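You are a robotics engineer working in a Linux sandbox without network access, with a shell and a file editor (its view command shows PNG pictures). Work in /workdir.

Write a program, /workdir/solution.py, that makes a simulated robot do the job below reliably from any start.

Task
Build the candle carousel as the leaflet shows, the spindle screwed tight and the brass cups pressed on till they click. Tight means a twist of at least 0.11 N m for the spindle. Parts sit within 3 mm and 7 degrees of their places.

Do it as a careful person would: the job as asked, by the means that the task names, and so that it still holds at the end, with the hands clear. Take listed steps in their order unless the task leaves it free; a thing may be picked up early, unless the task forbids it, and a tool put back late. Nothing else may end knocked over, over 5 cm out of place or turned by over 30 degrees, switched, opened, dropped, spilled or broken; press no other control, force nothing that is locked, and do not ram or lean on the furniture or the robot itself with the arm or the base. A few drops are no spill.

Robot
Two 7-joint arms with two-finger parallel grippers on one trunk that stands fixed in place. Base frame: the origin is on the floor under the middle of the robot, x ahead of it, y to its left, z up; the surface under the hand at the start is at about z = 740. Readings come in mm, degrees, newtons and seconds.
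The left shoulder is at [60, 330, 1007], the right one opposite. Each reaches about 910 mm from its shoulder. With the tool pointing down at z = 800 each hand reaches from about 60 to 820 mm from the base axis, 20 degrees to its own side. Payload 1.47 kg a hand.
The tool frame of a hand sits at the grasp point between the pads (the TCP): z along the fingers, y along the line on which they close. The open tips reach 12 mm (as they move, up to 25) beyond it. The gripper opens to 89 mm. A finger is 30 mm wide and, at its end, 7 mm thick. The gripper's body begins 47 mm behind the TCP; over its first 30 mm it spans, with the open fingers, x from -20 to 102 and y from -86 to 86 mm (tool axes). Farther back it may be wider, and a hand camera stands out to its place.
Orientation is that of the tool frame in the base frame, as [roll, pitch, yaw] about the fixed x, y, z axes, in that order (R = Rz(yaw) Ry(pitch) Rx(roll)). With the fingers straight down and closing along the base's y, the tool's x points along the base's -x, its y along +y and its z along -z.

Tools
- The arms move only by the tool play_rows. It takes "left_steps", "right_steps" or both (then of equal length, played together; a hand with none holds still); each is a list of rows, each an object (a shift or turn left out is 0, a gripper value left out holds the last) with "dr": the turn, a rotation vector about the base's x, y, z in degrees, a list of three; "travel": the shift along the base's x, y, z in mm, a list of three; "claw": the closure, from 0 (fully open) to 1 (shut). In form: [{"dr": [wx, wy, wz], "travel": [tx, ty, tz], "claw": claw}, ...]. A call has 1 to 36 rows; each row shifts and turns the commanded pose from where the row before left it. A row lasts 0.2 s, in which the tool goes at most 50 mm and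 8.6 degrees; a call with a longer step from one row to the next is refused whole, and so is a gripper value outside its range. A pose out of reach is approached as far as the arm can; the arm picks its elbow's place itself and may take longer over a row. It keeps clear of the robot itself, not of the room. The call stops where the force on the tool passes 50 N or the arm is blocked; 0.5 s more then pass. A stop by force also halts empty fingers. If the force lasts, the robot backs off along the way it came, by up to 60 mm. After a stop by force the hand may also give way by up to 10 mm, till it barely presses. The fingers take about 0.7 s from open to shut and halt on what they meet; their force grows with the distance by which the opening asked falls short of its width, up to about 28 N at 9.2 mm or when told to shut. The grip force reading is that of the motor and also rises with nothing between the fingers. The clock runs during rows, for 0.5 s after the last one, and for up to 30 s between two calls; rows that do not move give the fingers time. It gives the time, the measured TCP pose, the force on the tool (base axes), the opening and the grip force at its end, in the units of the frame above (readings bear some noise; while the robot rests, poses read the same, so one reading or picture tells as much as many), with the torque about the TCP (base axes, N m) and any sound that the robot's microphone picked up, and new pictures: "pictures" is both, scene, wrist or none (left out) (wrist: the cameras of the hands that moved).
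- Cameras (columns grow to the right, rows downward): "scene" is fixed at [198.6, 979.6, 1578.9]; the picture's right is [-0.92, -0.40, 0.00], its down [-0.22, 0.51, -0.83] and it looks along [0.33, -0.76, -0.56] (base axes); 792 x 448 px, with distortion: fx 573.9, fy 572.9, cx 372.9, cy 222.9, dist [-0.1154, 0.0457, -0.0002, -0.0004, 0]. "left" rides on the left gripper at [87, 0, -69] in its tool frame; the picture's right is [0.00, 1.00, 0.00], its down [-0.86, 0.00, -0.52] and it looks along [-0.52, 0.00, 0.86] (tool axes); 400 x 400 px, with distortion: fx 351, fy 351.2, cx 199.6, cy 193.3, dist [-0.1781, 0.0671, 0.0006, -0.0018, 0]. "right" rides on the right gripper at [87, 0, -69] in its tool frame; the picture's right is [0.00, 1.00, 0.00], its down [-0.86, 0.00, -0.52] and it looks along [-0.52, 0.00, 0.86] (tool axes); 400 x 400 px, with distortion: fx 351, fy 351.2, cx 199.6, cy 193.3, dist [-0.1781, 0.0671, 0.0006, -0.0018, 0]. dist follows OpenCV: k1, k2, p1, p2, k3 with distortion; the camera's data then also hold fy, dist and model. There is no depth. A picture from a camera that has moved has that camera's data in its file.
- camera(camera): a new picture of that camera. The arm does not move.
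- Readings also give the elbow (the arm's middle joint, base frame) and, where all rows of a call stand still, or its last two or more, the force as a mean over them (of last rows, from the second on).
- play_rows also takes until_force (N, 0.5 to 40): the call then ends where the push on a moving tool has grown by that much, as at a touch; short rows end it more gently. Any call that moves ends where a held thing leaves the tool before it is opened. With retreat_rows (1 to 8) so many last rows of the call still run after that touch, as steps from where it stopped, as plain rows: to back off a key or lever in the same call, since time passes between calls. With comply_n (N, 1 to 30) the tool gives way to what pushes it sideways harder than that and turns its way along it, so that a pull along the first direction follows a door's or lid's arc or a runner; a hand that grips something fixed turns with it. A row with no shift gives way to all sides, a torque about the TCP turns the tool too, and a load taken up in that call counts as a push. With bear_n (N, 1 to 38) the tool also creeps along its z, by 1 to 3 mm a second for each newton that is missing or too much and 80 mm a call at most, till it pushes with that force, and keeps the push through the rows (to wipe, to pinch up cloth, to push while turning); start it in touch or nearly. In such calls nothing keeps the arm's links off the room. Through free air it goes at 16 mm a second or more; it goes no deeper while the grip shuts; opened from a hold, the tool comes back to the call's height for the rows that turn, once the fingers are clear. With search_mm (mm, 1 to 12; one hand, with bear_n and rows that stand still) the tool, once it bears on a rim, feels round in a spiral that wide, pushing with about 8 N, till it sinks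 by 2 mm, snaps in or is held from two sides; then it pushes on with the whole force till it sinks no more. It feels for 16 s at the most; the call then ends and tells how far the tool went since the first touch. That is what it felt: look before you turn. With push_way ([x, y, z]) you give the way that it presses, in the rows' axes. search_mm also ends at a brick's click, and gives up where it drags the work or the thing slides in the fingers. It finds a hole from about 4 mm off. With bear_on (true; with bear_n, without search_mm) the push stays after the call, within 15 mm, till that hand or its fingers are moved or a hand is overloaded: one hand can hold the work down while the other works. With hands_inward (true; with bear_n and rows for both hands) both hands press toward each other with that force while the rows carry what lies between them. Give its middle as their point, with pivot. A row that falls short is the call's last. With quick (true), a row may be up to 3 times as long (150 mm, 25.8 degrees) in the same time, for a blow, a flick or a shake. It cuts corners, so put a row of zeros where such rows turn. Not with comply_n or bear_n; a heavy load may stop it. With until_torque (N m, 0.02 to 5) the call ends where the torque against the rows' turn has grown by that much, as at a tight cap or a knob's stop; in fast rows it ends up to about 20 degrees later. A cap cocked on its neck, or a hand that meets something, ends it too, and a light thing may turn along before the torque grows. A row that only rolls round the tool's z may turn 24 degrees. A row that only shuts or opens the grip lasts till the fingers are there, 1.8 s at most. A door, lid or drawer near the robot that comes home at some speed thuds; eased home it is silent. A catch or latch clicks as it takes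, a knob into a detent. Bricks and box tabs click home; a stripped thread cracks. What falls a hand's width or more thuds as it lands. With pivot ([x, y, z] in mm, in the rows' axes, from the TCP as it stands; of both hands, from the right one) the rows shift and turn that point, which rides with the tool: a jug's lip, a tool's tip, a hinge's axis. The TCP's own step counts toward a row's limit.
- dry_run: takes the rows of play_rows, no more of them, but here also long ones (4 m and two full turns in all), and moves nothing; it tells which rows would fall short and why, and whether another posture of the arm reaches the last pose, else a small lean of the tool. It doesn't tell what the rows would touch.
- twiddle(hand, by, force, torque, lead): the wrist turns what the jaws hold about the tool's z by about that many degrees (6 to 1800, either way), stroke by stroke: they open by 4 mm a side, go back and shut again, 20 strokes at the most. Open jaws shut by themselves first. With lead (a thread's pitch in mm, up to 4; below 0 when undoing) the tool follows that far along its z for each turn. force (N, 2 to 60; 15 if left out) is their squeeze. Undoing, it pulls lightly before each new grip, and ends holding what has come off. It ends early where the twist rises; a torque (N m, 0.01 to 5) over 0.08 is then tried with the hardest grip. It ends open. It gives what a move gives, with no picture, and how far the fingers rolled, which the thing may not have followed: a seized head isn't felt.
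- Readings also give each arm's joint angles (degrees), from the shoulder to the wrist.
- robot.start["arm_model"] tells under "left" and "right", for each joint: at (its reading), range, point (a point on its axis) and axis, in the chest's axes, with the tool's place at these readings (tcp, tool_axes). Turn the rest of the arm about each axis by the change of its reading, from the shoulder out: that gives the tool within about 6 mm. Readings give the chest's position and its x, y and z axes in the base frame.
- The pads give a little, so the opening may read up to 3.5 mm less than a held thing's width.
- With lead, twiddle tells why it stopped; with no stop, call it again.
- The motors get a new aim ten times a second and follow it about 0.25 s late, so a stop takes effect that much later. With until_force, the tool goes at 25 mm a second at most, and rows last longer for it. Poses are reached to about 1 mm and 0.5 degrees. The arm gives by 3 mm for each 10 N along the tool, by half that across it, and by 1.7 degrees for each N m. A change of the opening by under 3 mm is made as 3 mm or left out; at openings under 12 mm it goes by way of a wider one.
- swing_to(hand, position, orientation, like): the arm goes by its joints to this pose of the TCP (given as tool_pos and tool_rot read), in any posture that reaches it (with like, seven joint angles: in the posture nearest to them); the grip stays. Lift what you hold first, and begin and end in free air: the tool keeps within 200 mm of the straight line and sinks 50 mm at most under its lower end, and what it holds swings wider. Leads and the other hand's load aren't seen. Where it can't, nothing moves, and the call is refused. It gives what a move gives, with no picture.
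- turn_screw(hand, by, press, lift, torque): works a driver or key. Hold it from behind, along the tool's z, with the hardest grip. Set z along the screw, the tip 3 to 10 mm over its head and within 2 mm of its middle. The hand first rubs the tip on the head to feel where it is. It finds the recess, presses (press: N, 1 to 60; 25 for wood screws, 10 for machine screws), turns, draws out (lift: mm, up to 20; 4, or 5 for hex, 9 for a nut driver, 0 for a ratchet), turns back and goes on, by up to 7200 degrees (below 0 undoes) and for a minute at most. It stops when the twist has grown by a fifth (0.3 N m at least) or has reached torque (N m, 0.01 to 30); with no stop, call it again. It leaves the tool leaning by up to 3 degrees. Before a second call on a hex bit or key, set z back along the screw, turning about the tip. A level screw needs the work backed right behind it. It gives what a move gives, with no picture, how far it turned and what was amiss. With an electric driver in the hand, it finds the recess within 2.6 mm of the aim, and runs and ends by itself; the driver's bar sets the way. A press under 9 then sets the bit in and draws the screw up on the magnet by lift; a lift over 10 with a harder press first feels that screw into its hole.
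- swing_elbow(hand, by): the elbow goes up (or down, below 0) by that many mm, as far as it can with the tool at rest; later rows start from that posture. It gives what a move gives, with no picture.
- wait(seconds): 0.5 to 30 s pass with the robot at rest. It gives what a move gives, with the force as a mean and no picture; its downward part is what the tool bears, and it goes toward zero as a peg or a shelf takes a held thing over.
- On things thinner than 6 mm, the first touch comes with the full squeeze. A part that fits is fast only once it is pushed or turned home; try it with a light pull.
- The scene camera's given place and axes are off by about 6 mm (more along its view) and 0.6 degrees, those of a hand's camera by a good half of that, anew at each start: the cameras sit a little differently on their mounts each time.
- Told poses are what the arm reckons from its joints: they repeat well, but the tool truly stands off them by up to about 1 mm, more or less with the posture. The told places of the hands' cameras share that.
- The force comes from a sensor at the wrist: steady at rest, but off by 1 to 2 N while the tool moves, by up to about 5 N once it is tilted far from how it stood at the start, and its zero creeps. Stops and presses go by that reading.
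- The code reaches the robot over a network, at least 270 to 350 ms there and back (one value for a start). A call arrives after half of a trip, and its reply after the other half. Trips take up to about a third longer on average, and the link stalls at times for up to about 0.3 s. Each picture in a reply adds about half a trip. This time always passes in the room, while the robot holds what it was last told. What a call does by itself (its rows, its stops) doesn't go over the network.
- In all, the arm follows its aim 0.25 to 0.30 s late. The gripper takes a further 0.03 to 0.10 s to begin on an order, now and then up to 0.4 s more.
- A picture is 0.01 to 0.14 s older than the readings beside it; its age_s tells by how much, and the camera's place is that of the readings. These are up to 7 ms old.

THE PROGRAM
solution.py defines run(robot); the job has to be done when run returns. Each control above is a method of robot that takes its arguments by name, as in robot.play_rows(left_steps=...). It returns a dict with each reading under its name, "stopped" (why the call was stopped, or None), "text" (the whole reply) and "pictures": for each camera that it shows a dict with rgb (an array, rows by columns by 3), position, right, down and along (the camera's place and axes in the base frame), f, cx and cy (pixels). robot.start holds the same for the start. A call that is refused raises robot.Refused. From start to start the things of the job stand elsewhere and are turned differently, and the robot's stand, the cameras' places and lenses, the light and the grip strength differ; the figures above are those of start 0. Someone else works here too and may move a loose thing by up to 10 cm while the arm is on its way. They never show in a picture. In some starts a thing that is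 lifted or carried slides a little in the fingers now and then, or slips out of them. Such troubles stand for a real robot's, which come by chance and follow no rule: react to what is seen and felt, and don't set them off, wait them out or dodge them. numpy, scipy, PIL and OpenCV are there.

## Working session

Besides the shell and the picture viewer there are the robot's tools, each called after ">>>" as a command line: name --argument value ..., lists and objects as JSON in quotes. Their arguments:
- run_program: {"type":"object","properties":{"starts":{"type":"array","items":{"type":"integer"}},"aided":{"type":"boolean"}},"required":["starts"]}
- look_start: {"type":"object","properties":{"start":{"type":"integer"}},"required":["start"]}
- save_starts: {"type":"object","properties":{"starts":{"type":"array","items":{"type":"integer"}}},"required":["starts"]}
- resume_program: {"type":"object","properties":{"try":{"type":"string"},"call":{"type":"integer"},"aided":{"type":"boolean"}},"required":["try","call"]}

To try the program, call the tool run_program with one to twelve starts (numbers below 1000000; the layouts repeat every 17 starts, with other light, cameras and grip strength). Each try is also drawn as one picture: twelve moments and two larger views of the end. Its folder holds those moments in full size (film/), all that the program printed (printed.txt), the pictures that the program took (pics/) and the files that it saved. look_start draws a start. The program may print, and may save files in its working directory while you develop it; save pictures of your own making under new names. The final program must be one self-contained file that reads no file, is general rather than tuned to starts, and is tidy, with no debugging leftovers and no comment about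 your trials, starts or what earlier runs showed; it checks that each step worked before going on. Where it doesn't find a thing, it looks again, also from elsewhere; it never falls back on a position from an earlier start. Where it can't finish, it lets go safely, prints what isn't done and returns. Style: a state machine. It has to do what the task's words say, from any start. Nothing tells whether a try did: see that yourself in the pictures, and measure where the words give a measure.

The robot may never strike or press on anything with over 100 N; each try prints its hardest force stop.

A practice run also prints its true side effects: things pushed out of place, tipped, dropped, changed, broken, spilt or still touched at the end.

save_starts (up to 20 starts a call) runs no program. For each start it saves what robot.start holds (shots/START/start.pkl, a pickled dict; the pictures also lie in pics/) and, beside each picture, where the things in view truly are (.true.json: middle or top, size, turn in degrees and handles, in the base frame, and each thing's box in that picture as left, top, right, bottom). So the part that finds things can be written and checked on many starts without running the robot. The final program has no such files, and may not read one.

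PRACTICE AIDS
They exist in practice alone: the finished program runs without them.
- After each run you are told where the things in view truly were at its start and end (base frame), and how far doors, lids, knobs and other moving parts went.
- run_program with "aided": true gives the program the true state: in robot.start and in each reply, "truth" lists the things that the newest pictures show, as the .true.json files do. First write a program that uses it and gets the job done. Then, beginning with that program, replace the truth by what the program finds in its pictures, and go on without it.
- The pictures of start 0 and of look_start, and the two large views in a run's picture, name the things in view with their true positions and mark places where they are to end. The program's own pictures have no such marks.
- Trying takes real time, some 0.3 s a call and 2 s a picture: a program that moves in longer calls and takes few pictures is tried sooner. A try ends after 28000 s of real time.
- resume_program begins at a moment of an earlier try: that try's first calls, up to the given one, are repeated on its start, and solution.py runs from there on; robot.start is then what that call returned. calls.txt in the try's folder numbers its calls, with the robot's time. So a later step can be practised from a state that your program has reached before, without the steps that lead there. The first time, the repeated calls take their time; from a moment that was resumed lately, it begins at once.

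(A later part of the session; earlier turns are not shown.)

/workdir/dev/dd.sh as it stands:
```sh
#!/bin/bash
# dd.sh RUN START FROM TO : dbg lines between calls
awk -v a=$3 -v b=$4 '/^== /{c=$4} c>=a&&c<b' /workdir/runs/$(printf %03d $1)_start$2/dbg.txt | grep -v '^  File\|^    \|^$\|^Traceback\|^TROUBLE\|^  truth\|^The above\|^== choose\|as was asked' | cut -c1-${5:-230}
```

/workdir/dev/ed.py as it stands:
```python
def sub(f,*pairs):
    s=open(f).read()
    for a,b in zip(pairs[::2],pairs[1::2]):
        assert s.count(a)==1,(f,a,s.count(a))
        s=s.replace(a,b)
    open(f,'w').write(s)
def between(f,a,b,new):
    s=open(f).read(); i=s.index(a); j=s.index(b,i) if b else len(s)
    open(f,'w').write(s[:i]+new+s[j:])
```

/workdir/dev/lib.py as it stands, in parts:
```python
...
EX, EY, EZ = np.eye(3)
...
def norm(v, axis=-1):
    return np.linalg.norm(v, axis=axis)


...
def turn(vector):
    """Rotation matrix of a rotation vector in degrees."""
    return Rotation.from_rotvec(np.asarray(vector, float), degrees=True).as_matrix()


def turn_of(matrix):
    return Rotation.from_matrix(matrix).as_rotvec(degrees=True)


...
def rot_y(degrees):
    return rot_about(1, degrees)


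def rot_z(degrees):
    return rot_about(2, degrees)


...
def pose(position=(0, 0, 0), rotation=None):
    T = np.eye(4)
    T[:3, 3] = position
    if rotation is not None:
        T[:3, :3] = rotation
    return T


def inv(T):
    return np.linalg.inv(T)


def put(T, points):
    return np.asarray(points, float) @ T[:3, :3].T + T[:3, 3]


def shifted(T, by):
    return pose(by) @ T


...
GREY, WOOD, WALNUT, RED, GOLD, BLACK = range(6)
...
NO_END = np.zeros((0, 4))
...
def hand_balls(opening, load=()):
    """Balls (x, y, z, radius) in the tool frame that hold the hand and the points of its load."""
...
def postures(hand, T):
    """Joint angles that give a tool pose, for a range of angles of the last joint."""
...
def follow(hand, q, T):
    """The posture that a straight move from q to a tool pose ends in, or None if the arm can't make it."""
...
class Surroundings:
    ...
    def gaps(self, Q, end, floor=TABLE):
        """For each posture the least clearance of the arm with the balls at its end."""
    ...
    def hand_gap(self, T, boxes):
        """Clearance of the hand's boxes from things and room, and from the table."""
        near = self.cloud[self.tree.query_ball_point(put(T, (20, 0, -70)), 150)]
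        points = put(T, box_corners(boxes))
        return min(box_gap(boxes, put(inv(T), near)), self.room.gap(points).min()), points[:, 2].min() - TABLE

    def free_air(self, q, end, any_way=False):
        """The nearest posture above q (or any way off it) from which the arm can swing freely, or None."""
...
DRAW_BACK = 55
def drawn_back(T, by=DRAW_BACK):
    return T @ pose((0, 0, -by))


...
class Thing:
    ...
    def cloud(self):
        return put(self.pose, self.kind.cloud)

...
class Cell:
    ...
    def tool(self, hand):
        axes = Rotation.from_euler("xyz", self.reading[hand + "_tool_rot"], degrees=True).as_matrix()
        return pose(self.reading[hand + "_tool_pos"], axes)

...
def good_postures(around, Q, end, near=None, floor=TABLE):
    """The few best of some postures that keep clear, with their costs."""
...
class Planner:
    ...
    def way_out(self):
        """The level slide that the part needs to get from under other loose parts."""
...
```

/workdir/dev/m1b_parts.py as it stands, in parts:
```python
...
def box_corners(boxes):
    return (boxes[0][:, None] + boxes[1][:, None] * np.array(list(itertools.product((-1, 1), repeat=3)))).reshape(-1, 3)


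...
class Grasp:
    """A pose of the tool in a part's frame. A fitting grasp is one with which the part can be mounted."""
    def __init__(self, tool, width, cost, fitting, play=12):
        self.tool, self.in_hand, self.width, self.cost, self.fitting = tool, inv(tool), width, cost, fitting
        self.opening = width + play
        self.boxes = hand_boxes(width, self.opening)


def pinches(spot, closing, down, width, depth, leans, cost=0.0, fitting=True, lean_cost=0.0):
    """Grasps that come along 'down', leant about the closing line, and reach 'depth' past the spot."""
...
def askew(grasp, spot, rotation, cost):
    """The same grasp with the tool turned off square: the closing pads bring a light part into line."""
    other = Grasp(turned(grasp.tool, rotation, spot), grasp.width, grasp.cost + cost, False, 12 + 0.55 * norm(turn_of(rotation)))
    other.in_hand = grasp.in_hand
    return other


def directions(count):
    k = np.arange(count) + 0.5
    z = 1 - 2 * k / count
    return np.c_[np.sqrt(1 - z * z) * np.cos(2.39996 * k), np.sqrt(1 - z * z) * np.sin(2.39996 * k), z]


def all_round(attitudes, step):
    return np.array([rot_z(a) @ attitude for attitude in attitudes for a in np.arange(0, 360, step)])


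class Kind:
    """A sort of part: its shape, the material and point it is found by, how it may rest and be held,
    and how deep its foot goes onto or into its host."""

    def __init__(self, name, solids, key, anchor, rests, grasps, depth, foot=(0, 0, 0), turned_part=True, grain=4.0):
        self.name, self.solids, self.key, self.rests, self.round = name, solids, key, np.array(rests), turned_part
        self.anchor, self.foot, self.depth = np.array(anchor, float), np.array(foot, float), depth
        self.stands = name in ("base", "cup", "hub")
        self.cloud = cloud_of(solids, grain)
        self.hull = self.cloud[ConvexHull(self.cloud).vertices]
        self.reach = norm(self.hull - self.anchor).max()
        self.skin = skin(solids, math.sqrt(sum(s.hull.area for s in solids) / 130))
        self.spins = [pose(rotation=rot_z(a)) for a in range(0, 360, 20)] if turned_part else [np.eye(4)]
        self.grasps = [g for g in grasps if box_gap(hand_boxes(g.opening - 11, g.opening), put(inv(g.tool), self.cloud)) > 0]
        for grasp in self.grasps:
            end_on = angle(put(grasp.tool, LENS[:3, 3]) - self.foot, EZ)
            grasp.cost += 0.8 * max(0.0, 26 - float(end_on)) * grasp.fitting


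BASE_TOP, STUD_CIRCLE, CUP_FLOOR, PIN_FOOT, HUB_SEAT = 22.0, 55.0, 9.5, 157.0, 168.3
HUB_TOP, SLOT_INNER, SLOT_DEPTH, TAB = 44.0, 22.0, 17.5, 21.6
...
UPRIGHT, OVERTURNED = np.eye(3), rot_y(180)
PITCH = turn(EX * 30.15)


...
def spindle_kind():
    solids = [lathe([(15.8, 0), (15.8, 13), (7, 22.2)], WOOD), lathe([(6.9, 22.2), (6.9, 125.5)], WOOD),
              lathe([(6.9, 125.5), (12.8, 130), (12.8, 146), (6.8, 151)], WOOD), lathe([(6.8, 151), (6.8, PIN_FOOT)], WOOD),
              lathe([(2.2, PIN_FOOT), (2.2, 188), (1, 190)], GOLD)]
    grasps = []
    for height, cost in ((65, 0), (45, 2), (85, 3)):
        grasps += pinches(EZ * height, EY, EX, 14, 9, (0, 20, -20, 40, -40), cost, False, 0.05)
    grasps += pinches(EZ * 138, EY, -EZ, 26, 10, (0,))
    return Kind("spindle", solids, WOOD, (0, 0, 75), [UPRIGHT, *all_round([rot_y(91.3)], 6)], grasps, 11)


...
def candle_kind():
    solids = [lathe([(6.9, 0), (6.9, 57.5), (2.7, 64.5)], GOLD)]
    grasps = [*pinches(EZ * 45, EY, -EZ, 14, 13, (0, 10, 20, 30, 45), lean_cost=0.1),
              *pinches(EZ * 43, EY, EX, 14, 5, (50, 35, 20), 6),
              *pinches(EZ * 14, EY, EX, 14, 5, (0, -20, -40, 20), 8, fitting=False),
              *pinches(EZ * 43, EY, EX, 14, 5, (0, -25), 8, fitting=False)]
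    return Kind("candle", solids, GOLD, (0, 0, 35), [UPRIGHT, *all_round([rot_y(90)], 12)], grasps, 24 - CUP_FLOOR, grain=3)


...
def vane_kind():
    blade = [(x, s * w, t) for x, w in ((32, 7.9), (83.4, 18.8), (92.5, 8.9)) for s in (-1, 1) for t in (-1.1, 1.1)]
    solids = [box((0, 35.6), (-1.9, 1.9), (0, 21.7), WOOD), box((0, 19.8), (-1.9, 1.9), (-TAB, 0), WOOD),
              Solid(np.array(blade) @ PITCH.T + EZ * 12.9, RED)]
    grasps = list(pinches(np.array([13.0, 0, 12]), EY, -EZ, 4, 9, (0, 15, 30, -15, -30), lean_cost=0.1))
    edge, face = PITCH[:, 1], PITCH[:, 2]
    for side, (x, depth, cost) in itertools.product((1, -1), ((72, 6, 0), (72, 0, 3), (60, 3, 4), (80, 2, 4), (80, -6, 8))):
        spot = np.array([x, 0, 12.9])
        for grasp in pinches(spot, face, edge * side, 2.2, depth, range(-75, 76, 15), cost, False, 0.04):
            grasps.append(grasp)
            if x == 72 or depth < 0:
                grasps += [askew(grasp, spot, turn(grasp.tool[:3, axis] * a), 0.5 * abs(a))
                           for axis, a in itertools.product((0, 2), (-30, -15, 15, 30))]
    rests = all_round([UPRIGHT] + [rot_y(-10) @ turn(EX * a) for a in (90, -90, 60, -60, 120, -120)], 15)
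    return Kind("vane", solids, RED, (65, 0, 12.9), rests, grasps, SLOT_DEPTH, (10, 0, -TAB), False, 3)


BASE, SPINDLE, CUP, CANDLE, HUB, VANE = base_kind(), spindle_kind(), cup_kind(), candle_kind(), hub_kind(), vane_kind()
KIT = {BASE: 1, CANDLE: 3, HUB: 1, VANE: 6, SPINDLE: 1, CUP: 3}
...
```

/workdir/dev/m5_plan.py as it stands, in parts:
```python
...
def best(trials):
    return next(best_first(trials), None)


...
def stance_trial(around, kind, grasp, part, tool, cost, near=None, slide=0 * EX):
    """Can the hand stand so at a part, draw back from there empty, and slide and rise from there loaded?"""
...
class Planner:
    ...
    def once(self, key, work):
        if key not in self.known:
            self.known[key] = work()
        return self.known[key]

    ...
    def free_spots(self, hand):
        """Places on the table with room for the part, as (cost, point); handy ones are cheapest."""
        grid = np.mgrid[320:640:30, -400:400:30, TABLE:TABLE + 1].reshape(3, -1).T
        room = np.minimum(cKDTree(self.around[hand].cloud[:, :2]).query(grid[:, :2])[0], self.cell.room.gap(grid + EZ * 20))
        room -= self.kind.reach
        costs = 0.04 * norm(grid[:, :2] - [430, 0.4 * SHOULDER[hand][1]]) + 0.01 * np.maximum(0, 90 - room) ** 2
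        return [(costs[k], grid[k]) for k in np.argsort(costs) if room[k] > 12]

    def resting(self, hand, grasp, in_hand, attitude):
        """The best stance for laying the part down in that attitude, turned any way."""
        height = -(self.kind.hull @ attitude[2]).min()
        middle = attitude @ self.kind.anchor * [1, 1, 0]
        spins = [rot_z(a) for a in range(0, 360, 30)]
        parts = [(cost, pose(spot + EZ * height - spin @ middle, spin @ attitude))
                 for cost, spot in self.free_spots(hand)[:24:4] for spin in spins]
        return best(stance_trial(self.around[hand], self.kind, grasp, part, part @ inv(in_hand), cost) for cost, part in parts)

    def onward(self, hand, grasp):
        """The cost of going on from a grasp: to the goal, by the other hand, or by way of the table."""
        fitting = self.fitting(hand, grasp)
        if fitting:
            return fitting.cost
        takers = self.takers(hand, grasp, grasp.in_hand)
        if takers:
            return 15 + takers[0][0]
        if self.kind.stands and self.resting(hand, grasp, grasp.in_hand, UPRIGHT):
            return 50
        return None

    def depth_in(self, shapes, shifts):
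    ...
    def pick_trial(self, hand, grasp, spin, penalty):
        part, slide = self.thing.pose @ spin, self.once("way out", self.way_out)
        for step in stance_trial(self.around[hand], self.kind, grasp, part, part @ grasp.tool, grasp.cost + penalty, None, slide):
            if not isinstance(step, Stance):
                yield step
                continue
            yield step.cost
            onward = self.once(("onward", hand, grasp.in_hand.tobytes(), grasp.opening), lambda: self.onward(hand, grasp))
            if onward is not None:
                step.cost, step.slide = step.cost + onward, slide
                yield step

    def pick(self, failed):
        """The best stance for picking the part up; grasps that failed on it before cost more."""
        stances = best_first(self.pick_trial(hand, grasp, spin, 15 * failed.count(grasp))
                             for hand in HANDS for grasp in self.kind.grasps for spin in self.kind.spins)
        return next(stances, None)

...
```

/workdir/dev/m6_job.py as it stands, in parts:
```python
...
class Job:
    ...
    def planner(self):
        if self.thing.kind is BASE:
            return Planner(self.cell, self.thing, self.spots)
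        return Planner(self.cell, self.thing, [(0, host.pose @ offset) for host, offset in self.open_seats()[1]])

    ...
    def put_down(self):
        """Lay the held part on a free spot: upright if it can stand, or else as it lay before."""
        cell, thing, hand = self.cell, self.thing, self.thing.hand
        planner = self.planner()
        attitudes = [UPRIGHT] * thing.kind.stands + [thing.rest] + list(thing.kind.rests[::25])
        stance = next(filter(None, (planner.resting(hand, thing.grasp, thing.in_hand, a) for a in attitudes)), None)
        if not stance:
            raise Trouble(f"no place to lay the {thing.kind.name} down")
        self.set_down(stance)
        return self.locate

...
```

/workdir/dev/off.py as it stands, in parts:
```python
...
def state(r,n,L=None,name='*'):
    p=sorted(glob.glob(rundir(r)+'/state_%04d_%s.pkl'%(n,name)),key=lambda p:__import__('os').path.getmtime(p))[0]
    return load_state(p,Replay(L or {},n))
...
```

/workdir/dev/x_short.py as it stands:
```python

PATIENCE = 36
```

View /workdir/view/a.png

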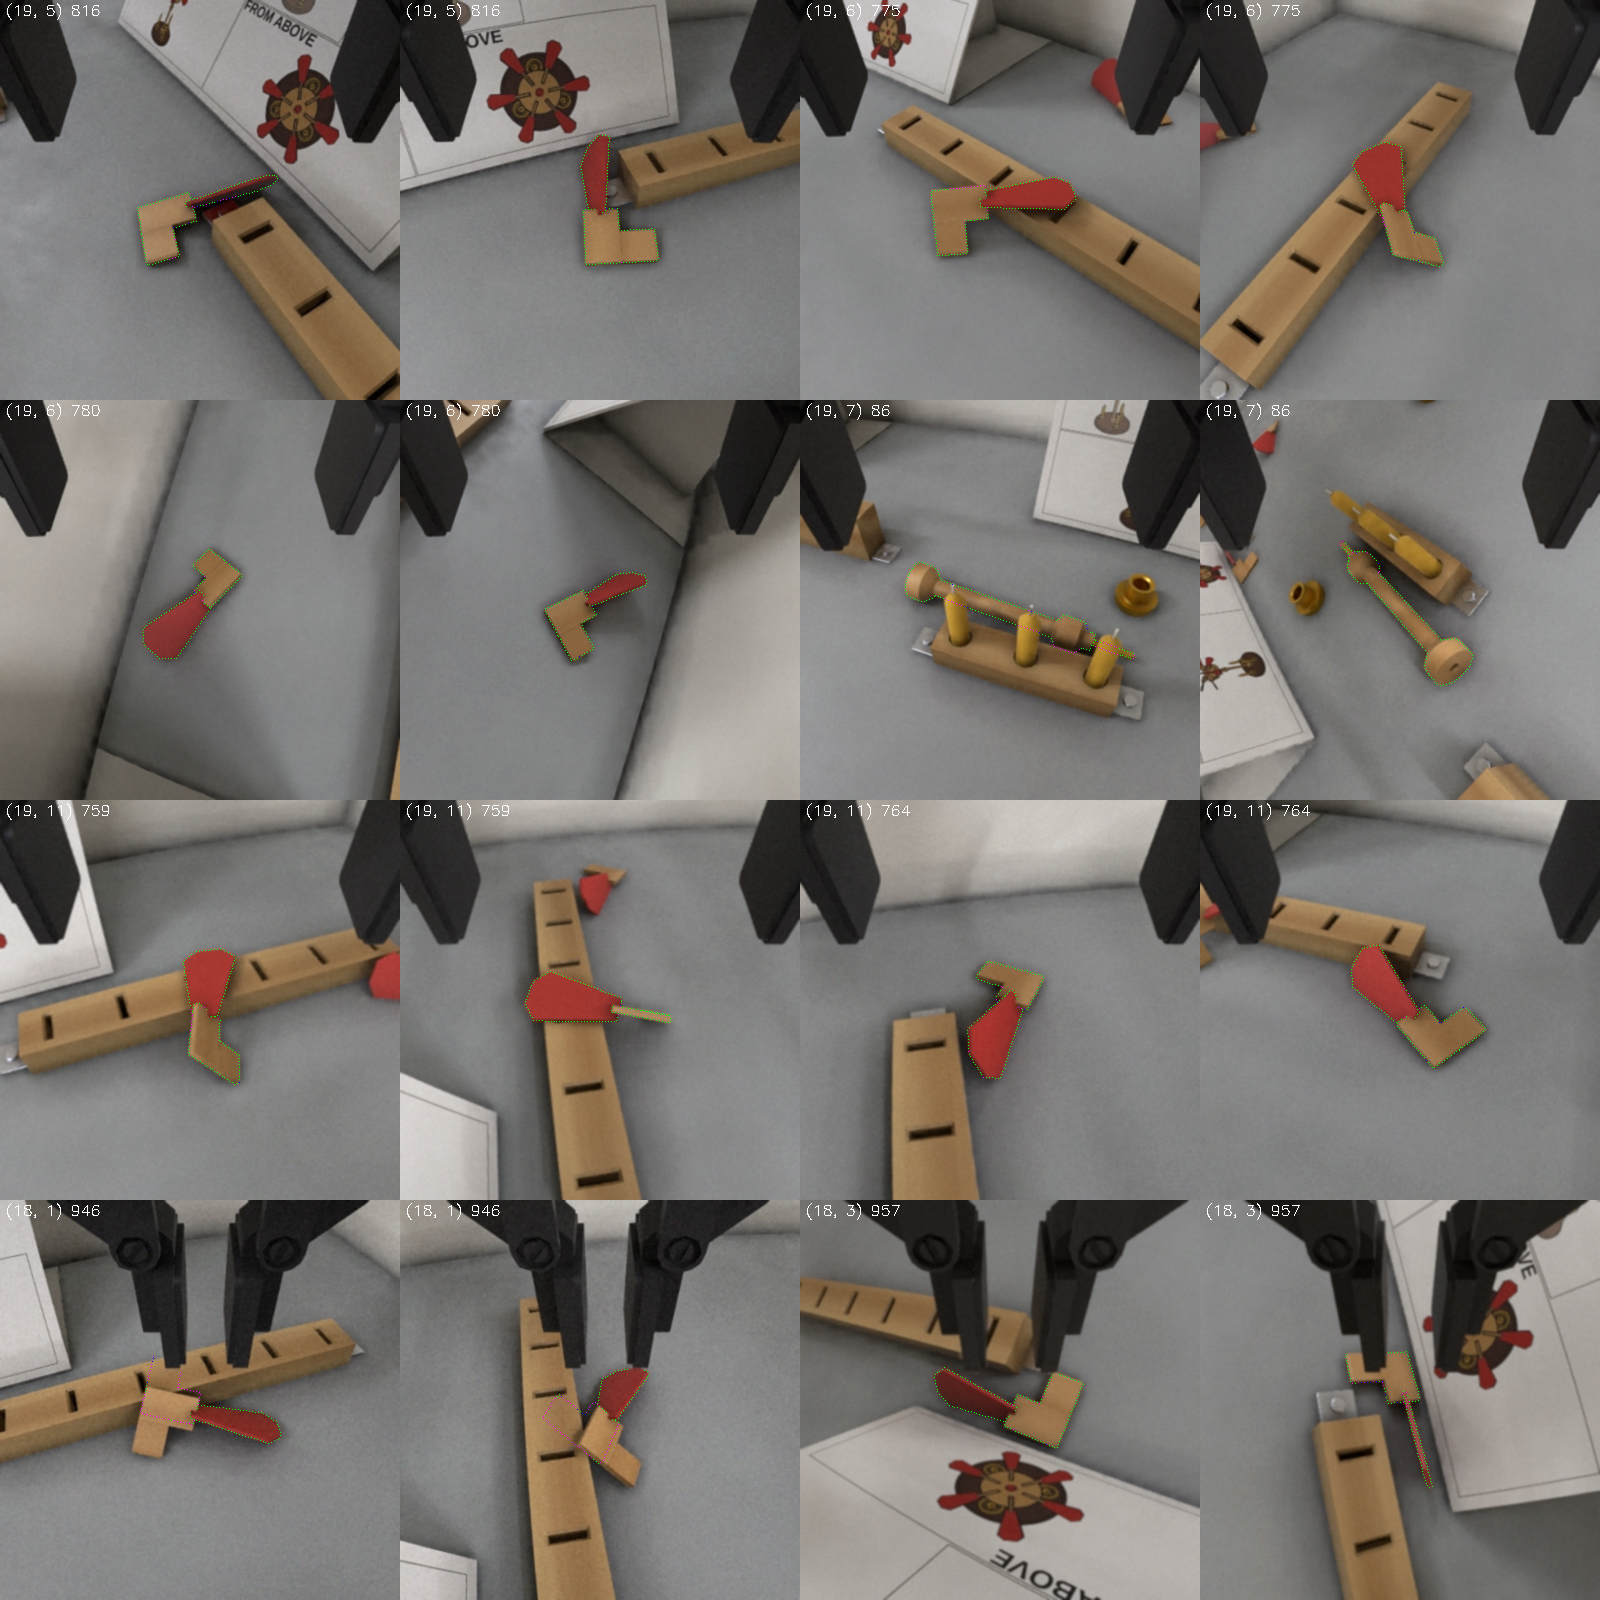

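```bash
cd /workdir/dev; for s in 4 8 9 10; do echo start $s; grep -h '^  truth\|^  touch\|^  press' /workdir/runs/019_start$s/dbg.txt | tail -4 | cut -c1-420 | sed 's/rotor //g; s/(beeswax[^)]*)[^)]*)//g; s/(candle cup[^)]*)[^)]*)//g'; done; ./dd.sh 19 8 909 970 170 | head -70
```

```text
start 4
  touch True -0.67 [-0.10 1.50 0.20] [0.00 1.20 -0.10]
  truth ((carousel base (389.0 106.0 756.0) 0)    (hub (390.0 106.0 962.0) 3) (vane (438.0 157.0 975.0) 5) (vane (411.0 40.0 978.0) 3) (vane (324.0 121.0 980.0) 1) (vane (371.0 172.0 978.0) 4) (vane (458.0 91.0 975.0) 5)  (candle cup (38
  touch True -1.32 [-0.10 1.00 0.00] [0.00 1.50 -0.40]
  truth ((carousel base (389.0 106.0 756.0) 0)    (hub (390.0 106.0 962.0) 0) (vane (439.0 154.0 978.0) 2) (vane (407.0 39.0 978.0) 2) (vane (323.0 124.0 978.0) 2) (vane (372.0 173.0 978.0) 2) (vane (456.0 87.0 978.0) 2) (vane (340.0 57.0 978.0) 2) (candle cup (438
start 8
  touch True -0.58 [0.80 1.40 0.60] [0.80 1.60 0.00]
  truth ((carousel base (470.0 103.0 756.0) 0)    (hub (471.0 102.0 962.0) 3) (vane (451.0 168.0 980.0) 2) (vane (539.0 86.0 974.0) 5) (vane (519.0 152.0 977.0) 4) (vane (425.0 51.0 979.0) 3) (vane (493.0 36.0 975.0) 5)  (candle cup (476.0
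  touch True 14.2 [0.30 1.40 0.50] [0.70 1.50 -0.10]
  truth ((carousel base (471.0 102.0 756.0) 0)    (hub (471.0 102.0 962.0) 0) (vane (452.0 169.0 978.0) 2) (vane (538.0 86.0 978.0) 2) (vane (519.0 152.0 978.0) 2) (vane (404.0 119.0 978.0) 2) (vane (424.0 52.0 978.0) 2) (vane (491.0 36.0 978.0) 3) (candle cup (516.
start 9
  touch True -1.04 [0.90 0.00 0.70] [1.20 0.50 0.10]
  truth ((carousel base (370.0 104.0 756.0) 0)    (hub (371.0 104.0 962.0) 2) (vane (424.0 59.0 976.0) 4) (vane (437.0 127.0 975.0) 5) (vane (385.0 172.0 977.0) 4) (vane (306.0 82.0 981.0) 0) (vane (358.0 37.0 979.0) 3)  (candle cup (323.
  touch True 15.7 [0.60 1.20 0.80] [0.90 1.10 0.50]
  truth ((carousel base (377.0 100.0 756.0) 0)    (hub (376.0 101.0 962.0) 3) (vane (429.0 58.0 981.0) 1) (vane (439.0 126.0 980.0) 2) (vane (386.0 169.0 976.0) 4) (vane (311.0 77.0 975.0) 5) (vane (322.0 145.0 974.0) 5) (vane (364.0 33.0 979.0) 3) (candle cup (374.
start 10
  touch True -0.85 [0.80 -0.60 0.90] [0.70 -0.80 0.30]
  truth ((carousel base (398.0 -20.0 756.0) 0)    (hub (398.0 -20.0 962.0) 0) (vane (408.0 -88.0 978.0) 2) (vane (334.0 6.00 978.0) 2) (vane (453.0 22.0 977.0) 3) (vane (389.0 48.0 978.0) 3) (vane (462.0 -45.0 978.0) 2)  (candle cup (385.
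  touch True -1.25 [0.10 -1.20 0.80] [0.70 -0.70 0.00]
  truth ((carousel base (398.0 -20.0 756.0) 0)    (hub (397.0 -19.0 962.0) 3) (vane (406.0 -88.0 979.0) 3) (vane (333.0 7.00 974.0) 5) (vane (342.0 -62.0 976.0) 4) (vane (451.0 23.0 980.0) 2) (vane (388.0 49.0 976.0) 4) (vane (461.0 -45.0 981.0) 0) (candle cup (359
== mount call 909 t 1860 real 1643 cpu 221 vane
  touch True 14.2 [0.30 1.40 0.50] [0.70 1.50 -0.10]
   call 911 play_rows stopped in row 2 (left hand): it sank and bears again, or is held from two sides; the commanded pose is now the measured one (the left tool went sin
  search -1.16 [0.40 1.40 0.70] t: 1867.1
left_tool_pos: [437.9, 110.2, 1007.8]
left_tool_rot: [-179.2, 5.0, -13.6]
left_contact_force: [0.4, 1.4, 0.7]
left_mean force: [-1.08, 1.75, 3.13]
left_ft_torque: [-0.2, 0.1, 0.01]
left_opening: 3.8
left_grip_force: 25.5
left_joint angles: [37.9, -3.5, -7.9, 113.2, 0.2, 75.4, 16.4]
left_elbow: [91.0, 315.1, 1303.0]
right_tool_pos: [364.1, -18.4, 1087.4]
right_tool_rot: [179.8, 36.8, -120
  host hub 0.89 179 [2.37 -1.96 1.52] (3.44 2.94) ([-0.64 1.54 -1.44] [0.19 1.09 -0.44])
  seated vane 0.88 99 0.38 2369.9 [0.63 -0.74 0.80] [-0.56 1.87 -1.96]
== inspect call 916 t 1872 real 1657 cpu 222 vane
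  host cup 0.86 24 [-0.49 2.92 0.84] (3.07 6.94) ([1.57 1.16 1.47] [0.29 -0.21 -0.62])
  seated candle 0.93 26 0.34 1106.6 [0.79 2.03 -1.55] [-0.28 0.06 0.00]
  host cup 0.84 27 [0.21 -0.35 0.12] (0.43 1.15) ([0.13 -0.48 -0.60] [-0.67 -1.07 -0.79])
  seated candle 0.90 27 0.30 1009.8 [0.53 -0.11 -0.97] [-0.39 0.11 -0.00]
  host cup 0.79 26 [-0.43 -0.98 0.19] (1.09 0.72) ([0.42 -0.96 -0.62] [-0.28 -0.91 -0.79])
  seated candle 0.93 27 0.33 1006.2 [-0.57 0.10 -1.15] [-0.07 0.12 0.00]
  host hub 0.77 65 [-0.99 -1.40 -0.28] (1.73 0.36) ([0.94 -0.63 0.01] [2.00 0.21 -1.37])
  seated vane 0.74 52 0.21 1691.1 [0.58 -1.74 -0.04] [0.38 0.92 -1.34]
  host hub 0.79 66 [1.63 -0.41 -0.08] (1.68 0.40) ([-0.40 -0.08 -0.08] [0.51 0.24 -1.08])
  seated vane 0.94 87 0.26 2363.0 [0.64 -0.28 1.00] [-0.72 2.71 -2.13]
  host hub 0.78 63 [-1.27 0.34 0.33] (1.36 0.41) ([0.52 -0.57 -0.12] [1.78 -0.08 -1.56])
  seated vane 0.89 70 0.23 2289.6 [1.02 -1.19 -0.38] [-0.37 1.47 -1.77]
  host hub 0.78 65 [1.26 0.80 -0.19] (1.51 0.58) ([-0.23 -0.73 -0.30] [0.46 -0.75 -1.27])
  seated vane 0.96 93 0.42 3098.8 [0.99 -0.37 0.80] [-0.76 2.41 -2.24]
  host hub 0.77 63 [-0.32 1.11 -0.14] (1.16 1.01) ([0.26 -1.67 -0.01] [0.53 -1.10 -1.69])
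  seated vane 0.94 95 0.23 3501.0 [1.23 -1.04 0.56] [-0.71 2.45 -2.01]
  host hub 0.77 64 [0.34 -1.98 -0.16] (2.01 0.86) ([-0.32 0.25 -0.31] [0.79 -0.67 -0.49])
  seated vane 0.91 80 0.25 2159.7 [0.71 -1.15 0.70] [-0.56 2.21 -0.62]
  host spindle 0.97 116 [-0.20 0.06 -0.51] (0.55 4.19) ([-0.26 0.33 -0.31] [0.42 -0.27 -0.96])
  seated hub 0.78 65 0.28 5787.5 [-0.30 0.01 0.58] [0.23 0.00 -0.00]
== check_seat call 921 t 1881 real 1666 cpu 226 candle
  host cup 0.81 35 [-0.50 0.39 0.17] (0.66 11.1) ([-0.66 0.07 -0.53] [0.17 0.32 -0.82])
  seated candle 0.93 38 0.56 1131.5 [-0.15 0.58 -1.07] [0.38 -0.02 -0.00]
== check_seat call 927 t 1900 real 1679 cpu 231 candle
  host cup 0.78 35 [0.49 -0.03 0.36] (0.61 17.7) ([-0.30 -0.24 -0.53] [-0.06 -0.19 -0.27])
  seated candle 0.96 45 0.52 1118.2 [0.74 -0.20 -1.25] [-0.17 -0.12 -0.00]
== check_seat call 935 t 1922 real 1696 cpu 238 vane
  host hub 0.85 105 [-1.94 -0.83 -0.64] (2.20 1.00) ([1.10 2.04 -0.84] [1.14 1.57 -1.67])
  seated vane 0.97 127 0.51 3552.8 [1.34 -1.98 0.91] [0.47 2.46 -3.65]
== check_seat call 942 t 1936 real 1706 cpu 240 vane
  host hub 0.89 152 [1.73 0.53 -0.21] (1.82 1.02) ([-0.62 1.03 -1.49] [-0.63 1.48 0.07])
  seated vane 0.94 124 0.67 3289.9 [0.95 -0.68 0.83] [-0.44 2.21 -2.74]
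== check_seat call 946 t 1944 real 1712 cpu 243 vane
  host hub 0.87 104 [-1.59 1.36 0.11] (2.10 0.25) ([1.31 -0.20 -0.23] [1.36 0.16 -1.13])
  seated vane 0.98 115 0.42 2579.1 [0.79 -1.44 0.57] [-0.42 2.60 -3.21]
== check_seat call 950 t 1951 real 1718 cpu 245 vane
  host hub 0.92 126 [0.30 0.87 -0.03] (0.92 0.42) ([1.00 -1.21 -1.16] [0.73 -2.16 -0.42])
  seated vane 0.92 125 0.49 3347.5 [0.97 -1.19 0.54] [-0.35 2.44 -2.70]
== check_seat call 954 t 1960 real 1725 cpu 247 vane
  host hub 0.92 151 [0.75 -1.52 -0.21] (1.71 0.81) ([0.08 0.40 -0.47] [0.34 0.68 -1.23])
  seated vane 0.92 120 0.64 2961.5 [0.90 -0.83 0.60] [-0.62 2.15 -2.43]
== check_seat call 958 t 1968 real 1731 cpu 249 hub
   swing dq 6.04 [-6.70 -6.00 23.7 106.1 13.5 78.3 94.5] [-12.7 -6.07 29.5 105.8 13.9 78.5 94.0]
  host spindle 0.85 82 [-0.25 -0.58 0.27] (0.69 9.36) ([0.00 0.14 -0.07] [0.10 0.14 -0.06])
  seated hub 0.88 138 0.48 7161.0 [-1.19 -0.07 -0.72] [0.13 -0.11 0.00]
end real 1742
candle [477.1 157.2 806.6] [-0.00 -0.00 1.00] mounted
candle [422.3 79.2 806.4] [-0.00 -0.00 1.00] mounted
base [472.2 102.5 762.0] [-0.00 -0.00 1.00] 
candle [517.2 70.7 806.5] [-0.00 -0.00 1.00] mounted
vane [442.9 183.7 991.4] [-0.01 -0.00 1.00] mounted
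vane [414.2 35.8 990.8] [-0.01 -0.00 1.00] mounted
```

```bash
cd /workdir/dev; ./dd.sh 19 9 866 885 200; python3 sm.py 19:10 | grep -n 'cup\|candle' | cut -c1-250; ./dd.sh 19 8 600 612 200;  ./dd.sh 19 4 505 516 200
```

```text
== aim call 868 t 1690 real 1527 cpu 207 vane
  held vane 0.93 192 0.49 [-1.19 0.73 -0.04] (1.40 0.31)
  host hub 0.82 93 [-1.13 0.66 -1.17] (1.76 1.69) ([0.00 0.00 -0.00] [-0.37 -0.86 0.05])
<run_path>.Trouble: the hub doesn't show below the vane
== recover call 872 t 1698 real 1539 cpu 211 vane
== inspect call 873 t 1701 real 1541 cpu 211 vane
  host cup 0.74 25 [0.03 0.34 0.45] (0.57 8.24) ([-0.27 0.32 0.03] [-0.04 0.03 -0.14])
  seated candle 0.97 30 0.42 1018.0 [-0.09 0.17 -1.12] [-0.19 0.03 0.00]
  host cup 0.61 19 [0.01 0.18 0.35] (0.39 10.1) ([-0.04 0.01 -0.10] [-0.41 -0.12 -0.22])
  seated candle 0.94 29 0.35 1055.0 [-0.07 -0.17 -0.63] [-0.03 -0.13 -0.00]
  host spindle 0.93 115 [0.05 -0.12 -0.60] (0.62 1.62) ([0.26 -0.42 -0.73] [-0.24 -0.00 -0.46])
  seated hub 0.89 88 0.27 4105.8 [-0.39 0.11 0.82] [-0.05 -0.43 -0.00]
  host hub 0.91 89 [-0.43 0.31 0.16] (0.55 1.34) ([0.31 -0.22 -0.16] [-0.08 -0.37 0.36])
  seated vane 0.92 96 0.26 3024.1 [1.09 -0.03 0.93] [-0.92 2.55 -0.26]
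  host hub 0.87 87 [-0.68 -0.71 0.54] (1.12 1.04) ([1.07 0.41 -0.75] [0.59 -0.28 0.13])
  seated vane 0.72 52 0.48 1924.0 [0.90 -0.61 0.27] [0.30 1.98 -1.53]
  host hub 0.90 88 [-0.38 0.72 0.26] (0.86 0.52) ([1.59 -0.42 -0.83] [0.89 -0.74 -0.36])
  seated vane 0.96 76 0.40 2978.8 [0.91 -0.78 0.48] [0.16 2.25 -1.65]
  host hub 0.90 89 [1.48 0.15 -0.15] (1.49 0.25) ([0.26 -0.85 -0.52] [-0.45 -0.28 -0.56])
  seated vane 0.90 92 0.52 2279.5 [1.02 -0.65 0.81] [-0.08 2.51 -1.57]
  host hub 0.88 89 [1.00 -1.30 0.44] (1.70 0.36) ([0.19 -0.03 -0.53] [-1.52 -0.04 -0.47])
  seated vane 0.96 96 0.47 2187.0 [0.72 -1.41 -0.15] [1.29 1.12 -0.88]
  host cup 0.59 13 [-0.09 -1.29 0.20] (1.31 10.2) ([0.32 -0.23 -0.62] [-0.48 0.40 0.32])
  seated candle 0.96 22 0.33 685.3 [-0.34 0.14 -0.41] [0.14 0.32 0.00]
== bring call 879 t 1712 real 1555 cpu 214 vane
bring 28.4 [84.6 -48.7 -39.3 143.4 -32.8 66.7 -156.0] [0.16 -0.17 -0.97]
== aim call 882 t 1724 real 1565 cpu 215 vane
  held vane 0.93 203 0.47 [-0.12 -0.71 0.26] (0.76 0.24)
  host hub 0.82 89 [-0.66 1.17 -1.38] (1.93 0.78) ([0.00 0.00 -0.00] [-0.38 -0.89 -0.27])
  aim [1.36 3.01 -23.8] 2.79
  moved [-0.55 0.20 -0.36]
  held vane 0.90 192 0.50 [0.32 0.44 0.08] (0.55 0.06)
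  host hub 0.81 92 [-0.04 0.02 -0.28] (0.28 1.41) ([0.00 0.00 -0.00] [-0.26 -0.84 0.04])
  aim [0.52 -0.73 0.28] 0.56
  moved [-0.39 -0.06 -0.29]
5: cup:L182 P188 (r g5 c11.1) b A202 . M213 t1.02 <snap> 
6: cup:L225 P233 (r g5 c12.9) b A249 .. M266 t0.74 <snap> 
7: cup:L280 P288 (l g5 c14.2) b A303 .. M321 t0.86 <snap> 
8: candle:L336 P343 (l g5 c8.99) b A357 ... M378 t-0.25 
9: candle:L384 P393 (l g2 c9.30) b A408 . M419 t-0.31 
10: candle:L425 !!Trouble: no camera gets a view of the place!! R I426 
11: candle:L432 P437 (l g2 c11.0) b A450 .. M468 t-0.05 
== pick call 600 t 1270 real 1168 cpu 163 vane
pick right 0 21.6 [13.1 53.3 0.68 66.3 -1.12 57.6 14.0] [0.05 0.00 -1.00]
  before 0.96 178 0.76 (0.58 0.61)
  in [0.71 -0.20 -0.30] [-0.30 -1.00 0.10]
  shut 3.80 4 26.0 [-0.20 -0.70 -0.20]
  slide [0.00 0.00 0.00]
   refused the vane has slipped out of the fingers None None None
<run_path>.Trouble: the vane has slipped out of the fingers
== recover call 609 t 1289 real 1179 cpu 166 vane
== inspect call 611 t 1293 real 1181 cpu 166 vane
  host cup 0.74 20 [-1.05 -0.05 0.27] (1.09 0.97) ([0.64 0.20 -0.58] [0.46 -0.26 -0.10])
  seated candle 1.00 34 0.47 1093.1 [-0.23 0.31 -0.98] [0.47 0.07 0.00]
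  host cup 0.82 27 [1.05 0.10 0.08] (1.06 10.9) ([0.54 0.00 -0.45] [0.13 -0.30 -0.34])
  seated candle 0.93 28 0.37 1080.9 [0.65 0.05 -0.57] [0.22 0.19 0.00]
  host cup 0.77 24 [-0.27 -0.27 0.37] (0.53 3.80) ([0.39 0.44 -0.76] [0.22 0.15 0.13])
  seated candle 1.00 33 0.39 1094.5 [-0.91 -0.04 -1.18] [0.27 0.21 0.00]
  host hub 0.97 146 [-1.01 -0.35 0.00] (1.07 0.23) ([1.16 0.31 -1.71] [-0.53 -0.54 -0.04])
  seated vane 0.98 117 0.22 3178.4 [0.99 0.35 0.58] [0.49 2.14 0.29]
  host spindle 0.91 130 [0.71 -0.47 -0.83] (1.18 1.65) ([0.76 0.28 -1.72] [-0.03 0.32 -0.47])
  seated hub 0.97 146 0.41 10313.1 [-0.20 -0.71 0.87] [-0.10 0.03 0.00]
== pick call 505 t 1092 real 1016 cpu 135 vane
pick right 28 25.3 [41.6 19.2 -6.06 131.5 -54.7 35.6 42.0] [0.38 -0.35 -0.86]
  before 0.94 331 0.95 (0.69 1.37)
  in [-0.35 0.08 0.45] [0.70 -0.60 0.80]
  shut 2.20 2.20 25.3 [1.00 -0.80 1.20]
  slide [0.00 0.00 0.00]
== bring call 513 t 1111 real 1032 cpu 140 vane
== hand_over call 513 t 1111 real 1032 cpu 140 vane
meeting 50.5 [576.3 -9.99 999.3] [0.34 0.94 0.06] [-0.07 -0.34 -0.94] [-11.1 18.9 26.9 124.7 116.0 66.7 92.0] [29.2 13.1 -7.52 99.0 24.2 66.4 148.0]
   refused the vane has slipped out of the fingers None None None
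<run_path>.Trouble: the vane has slipped out of the fingers
== recover call 513 t 1114 real 1037 cpu 142 vane
== inspect call 515 t 1118 real 1038 cpu 142 vane
  host cup 0.78 36 [1.42 1.44 0.75] (2.16 27.5) ([-2.50 -0.19 0.90] [-1.36 0.52 -0.23])
  seated candle 0.73 24 0.48 1157.9 [-1.64 0.55 -1.44] [-0.19 0.39 -0.00]
  host cup 0.71 17 [-0.86 0.58 0.19] (1.06 5.28) ([-0.71 -1.20 -1.08] [-0.28 -0.25 -0.71])
  seated candle 0.97 33 0.31 1268.4 [0.16 0.77 -1.14] [-0.12 -0.20 -0.00]
  host cup 0.81 25 [-0.90 -0.21 0.37] (0.99 0.11) ([-1.45 -0.68 -0.64] [-0.28 -0.58 -0.99])
  seated candle 0.97 34 0.30 1187.3 [-0.31 0.12 -1.67] [-0.28 0.06 0.00]
  host spindle 0.93 140 [-0.57 -0.08 -0.85] (1.03 5.07) ([-1.17 -0.05 -1.73] [0.17 -0.43 -1.50])
  seated hub 0.89 151 0.49 9069.9 [-0.12 -0.07 0.43] [0.24 0.00 -0.00]
```

```bash
cd /workdir/dev; python3 - <<'P'
from ed import *
sub('m1b_parts.py',
'''    def __init__(self, name, solids, key, anchor, rests, grasps, depth, foot=(0, 0, 0), turned_part=True, grain=4.0):
        self.name, self.solids, self.key, self.rests, self.round = name, solids, key, np.array(rests), turned_part
''','''    def __init__(self, name, solids, key, anchor, rests, grasps, depth, foot=(0, 0, 0), turned_part=True, grain=4.0, twin=None):
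        self.name, self.solids, self.key, self.rests, self.round = name, solids, key, np.array(rests), turned_part
        self.twin = twin
''',
'''    and how deep its foot goes onto or into its host."""''',
'''    how deep its foot goes onto or into its host, and the half turn after which it looks much the same."""''',
'''def directions(count):''','''def narrow(grasp):
    """The same grasp with the fingers opened less, for tight places."""
    return Grasp(grasp.tool, grasp.width, grasp.cost + 12, grasp.fitting, 6)


def directions(count):''',
'''    grasps += pinches(EZ * 138, EY, -EZ, 26, 10, (0,))
''','''    for height, width, depth in ((38, 14, 4), (70, 14, 4), (108, 14, 4), (6, 32, 5), (138, 26, 5)):
        grasps += pinches(EZ * height, EY, EX, width, depth, (0, 25, -25, 50, -50), 15, False, 0.05)
    grasps += [narrow(grasp) for grasp in grasps] + list(pinches(EZ * 138, EY, -EZ, 26, 10, (0,)))
''',
'''              *pinches(EZ * 43, EY, EX, 14, 5, (0, -25), 8, fitting=False)]
    return Kind("candle", solids, GOLD, (0, 0, 35), [UPRIGHT, *all_round([rot_y(90)], 12)], grasps, 24 - CUP_FLOOR, grain=3)
''','''              *pinches(EZ * 43, EY, EX, 14, 5, (0, -25), 8, fitting=False),
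              *pinches(EZ * 32, EZ, EX, 66, 3, (0, 25, -25), 40, fitting=False)]
    grasps += [narrow(grasp) for grasp in grasps]
    rests = [UPRIGHT, *all_round([rot_y(90)], 12)]
    return Kind("candle", solids, GOLD, (0, 0, 35), rests, grasps, 24 - CUP_FLOOR, grain=3, twin=pose(EZ * 62, OVERTURNED))
''',
'''    rests = all_round([UPRIGHT] + [rot_y(-10) @ turn(EX * a) for a in (90, -90, 60, -60, 120, -120)], 15)
    return Kind("vane", solids, RED, (65, 0, 12.9), rests, grasps, SLOT_DEPTH, (10, 0, -TAB), False, 3)
''','''    leans = (15, -15, 30, -30, 45, -45, 55, -55)
    by_edges = [((37, 0, 10.85), EZ, 21.7, 3.6, (0,), 20), ((29, 0, 10.85), EZ, 21.7, 3.6, leans, 22),
                ((14, 0, 0), EZ, 43.3, 2.4, (0,) + leans, 28), ((9.9, 0, -11), EX, 19.8, 2.0, (0,) + leans, 28)]
    for (spot, closing, width, depth, leans, cost), down in itertools.product(by_edges, (EY, -EY)):
        for grasp in pinches(np.array(spot), closing, down, width, depth, leans, cost, False, 0.04):
            tilts = (turn(np.cross(closing, down) * a) for a in (-20, -10, 10, 20))
            grasps += [grasp, narrow(grasp)] + [askew(grasp, np.array(spot), tilt, 0.5 * norm(turn_of(tilt))) for tilt in tilts]
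    rests = all_round(FLAT + [UPRIGHT] + [rot_y(-10) @ turn(EX * a) for a in (60, -60, 120, -120)], 15)
    twin = pose(EZ * 24, turn(EX * 180))
    return Kind("vane", solids, RED, (65, 0, 12.9), rests, grasps, SLOT_DEPTH, (10, 0, -TAB), False, 3, twin)
''',
'''PITCH = turn(EX * 30.15)
''','''PITCH, FLAT = turn(EX * 30.15), [rot_y(-10) @ turn(EX * a) for a in (-90, 90)]
''')
sub('m5_plan.py',
'''    def resting(self, hand, grasp, in_hand, attitude):
        """The best stance for laying the part down in that attitude, turned any way."""
        height = -(self.kind.hull @ attitude[2]).min()
        middle = attitude @ self.kind.anchor * [1, 1, 0]
        spins = [rot_z(a) for a in range(0, 360, 30)]
        parts = [(cost, pose(spot + EZ * height - spin @ middle, spin @ attitude))
                 for cost, spot in self.free_spots(hand)[:24:4] for spin in spins]
        return best(stance_trial(self.around[hand], self.kind, grasp, part, part @ inv(in_hand), cost) for cost, part in parts)

    def onward(self, hand, grasp):
''','''    def resting(self, hand, grasp, in_hand, attitudes):
        """The best stance for laying the part down, turned any way, in the first of the attitudes that has one."""
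        spots = self.once(("spots", hand), lambda: self.free_spots(hand)[:24:4])
        for attitude in [UPRIGHT] * self.kind.stands + FLAT * (self.kind is VANE) + attitudes:
            origin = -attitude @ self.kind.anchor * [1, 1, 0] - EZ * (self.kind.hull @ attitude[2]).min()
            if put(pose(origin, attitude) @ inv(in_hand), box_corners(grasp.boxes))[:, 2].min() < 0:
                continue
            parts = [(cost, pose(spot + spin @ origin, spin @ attitude)) for cost, spot in spots for spin in rot_z(np.arange(0, 360, 30))]
            stance = best(stance_trial(self.around[hand], self.kind, grasp, part, part @ inv(in_hand), cost) for cost, part in parts)
            if stance:
                return stance
        return None

    def onward(self, hand, grasp):
''',
'''        if self.kind.stands and self.resting(hand, grasp, grasp.in_hand, UPRIGHT):
            return 50
        return None
''','''        return 70
''',
'''            if onward is not None:
                step.cost, step.slide = step.cost + onward, slide
                yield step
''','''            step.cost, step.slide = step.cost + onward, slide
            yield step
''')
sub('m6_job.py',
'''        planner = self.planner()
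        attitudes = [UPRIGHT] * thing.kind.stands + [thing.rest] + list(thing.kind.rests[::25])
        stance = next(filter(None, (planner.resting(hand, thing.grasp, thing.in_hand, a) for a in attitudes)), None)
''','''        stance = self.planner().resting(hand, thing.grasp, thing.in_hand, [thing.rest, *thing.kind.rests[::25]])
''')
P
./build.sh - x_short.py
cat > t7.py <<'P'
from off import *
print({k.name:len(k.grasps) for k in KIT})
cases=[((19,5),816),((19,6),775),((19,6),780),((19,7),86),((19,11),759),((19,11),764),((18,3),957),((18,1),678)]
for r,n in cases:
    job,st=state(r,n,name='pick'); t=job.thing; t0=time.time()
    p=job.planner(); s=p.pick([])
    if not s: print(r,n,'none',time.time()-t0); continue
    g=s.grasp
    print(r,n,s.hand,t.kind.grasps.index(g),'cost %.0f w %.1f o %.1f'%(s.cost,g.width,g.opening),'tcp',g.tool[:3,3].round(),'z',g.tool[:3,2].round(2),'world z',s.tool[:3,2].round(2),'onward %.0f'%p.onward(s.hand,g),'%.0fs'%(time.time()-t0), bool(p.resting(s.hand,g,g.in_hand,[s.part[:3,:3]])))
P
python3 t7.py
```

```text
2364 lines
{'base': 8, 'candle': 34, 'hub': 22, 'vane': 980, 'spindle': 75, 'cup': 34}
(19, 5) 816 none 1.028360366821289
(19, 6) 775 right 627 cost 103 w 21.7 o 33.7 tcp [ 22. -25.  11.] z [0.71 0.71 0.  ] world z [ 0.86 -0.2  -0.47] onward 70 3s True
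(19, 6) 780 none 0.4793846607208252
(19, 7) 86 left 55 cost 39 w 32.0 o 44.0 tcp [-20.   0.   6.] z [1. 0. 0.] world z [ 0.31 -0.   -0.95] onward 20 2s True
(19, 11) 759 right 880 cost 104 w 19.8 o 31.8 tcp [ 10. -27.  -6.] z [ 0.    0.87 -0.5 ] world z [ 0.14  0.3  -0.94] onward 70 3s True
(19, 11) 764 right 580 cost 95 w 21.7 o 33.7 tcp [ 37. -22.  11.] z [0. 1. 0.] world z [ 0.08  0.14 -0.99] onward 70 1s True
(18, 3) 957 right 267 cost 81 w 2.2 o 30.7 tcp [ 91. -31.   8.] z [-0.87  0.43  0.25] world z [ 0.29  0.77 -0.57] onward 29 2s True
(18, 1) 678 right 68 cost 45 w 2.2 o 30.7 tcp [ 71. -28.  13.] z [ 0.22  0.97 -0.01] world z [ 0.36 -0.35 -0.87] onward 21 2s True
```

```bash
cd /workdir/dev; cat > t7.py <<'P'
from off import *
import collections
def why(p,hand,g,spin,slide):
    around=p.around[hand]; part=p.thing.pose@spin; tool=part@g.tool
    Q=postures(hand,tool)
    if not len(Q): return 'reach',0
    for k,T in enumerate([drawn_back(tool, d) for d in (0, 18, 36, DRAW_BACK)] + [shifted(tool, slide + EZ * h) for h in (3, 20, 45)]):
        gap, above = around.hand_gap(T, g.boxes)
        if above<1.2: return 'table%d'%k,above
        if gap<2: return 'gap%d'%k,gap
    gp=good_postures(around,Q,NO_END)
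    if not gp: return 'arm',around.gaps(Q,NO_END).max()
    empty, loaded = hand_balls(g.opening), hand_balls(g.width, put(inv(tool) @ part, p.kind.cloud))
    r='?'
    for e,q in gp:
        back=follow(hand,q,drawn_back(tool))
        if back is None: r='back'
        elif around.free_air(back,empty) is None: r='air empty'
        elif around.free_air(q,loaded) is None: r='air loaded'
        else: return 'ok',0
    return r,0
if __name__=='__main__':
  for r,n in [((19,5),816),((19,6),780)]:
    job,st=state(r,n,name='pick'); t=job.thing
    p=job.planner(); sl=p.way_out(); print(r,'low',t.cloud[:,2].min(),sl)
    C=collections.defaultdict(list)
    for i,g in enumerate(t.kind.grasps):
        w,v=why(p,'right',g,np.eye(4),sl); C[w].append((round(float(v),1),i))
    for w,l in C.items(): print('  ',w,len(l),sorted(l)[::-1][:6])
P
cp t7.py why.py; python3 t7.py
```

```text
(19, 5) low 739.6893268001901 [0. 0. 0.]
   reach 696 [(0.0, 979), (0.0, 976), (0.0, 975), (0.0, 972), (0.0, 971), (0.0, 970)]
   table0 178 [(0.8, 189), (0.8, 62), (0.8, 9), (0.7, 729), (0.7, 724), (0.5, 119)]
   gap0 102 [(0.9, 180), (0.2, 639), (0.2, 627), (0.2, 615), (0.2, 612), (-1.3, 907)]
   back 2 [(0.0, 699), (0.0, 694)]
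   air empty 2 [(0.0, 769), (0.0, 749)]
(19, 6) low 740.7072675053167 [0. 0. 0.]
   table0 33 [(-1.4, 900), (-1.5, 916), (-4.5, 641), (-5.0, 629), (-5.8, 617), (-5.8, 614)]
   reach 946 [(0.0, 979), (0.0, 978), (0.0, 977), (0.0, 976), (0.0, 975), (0.0, 974)]
   gap0 1 [(-9.5, 919)]
```

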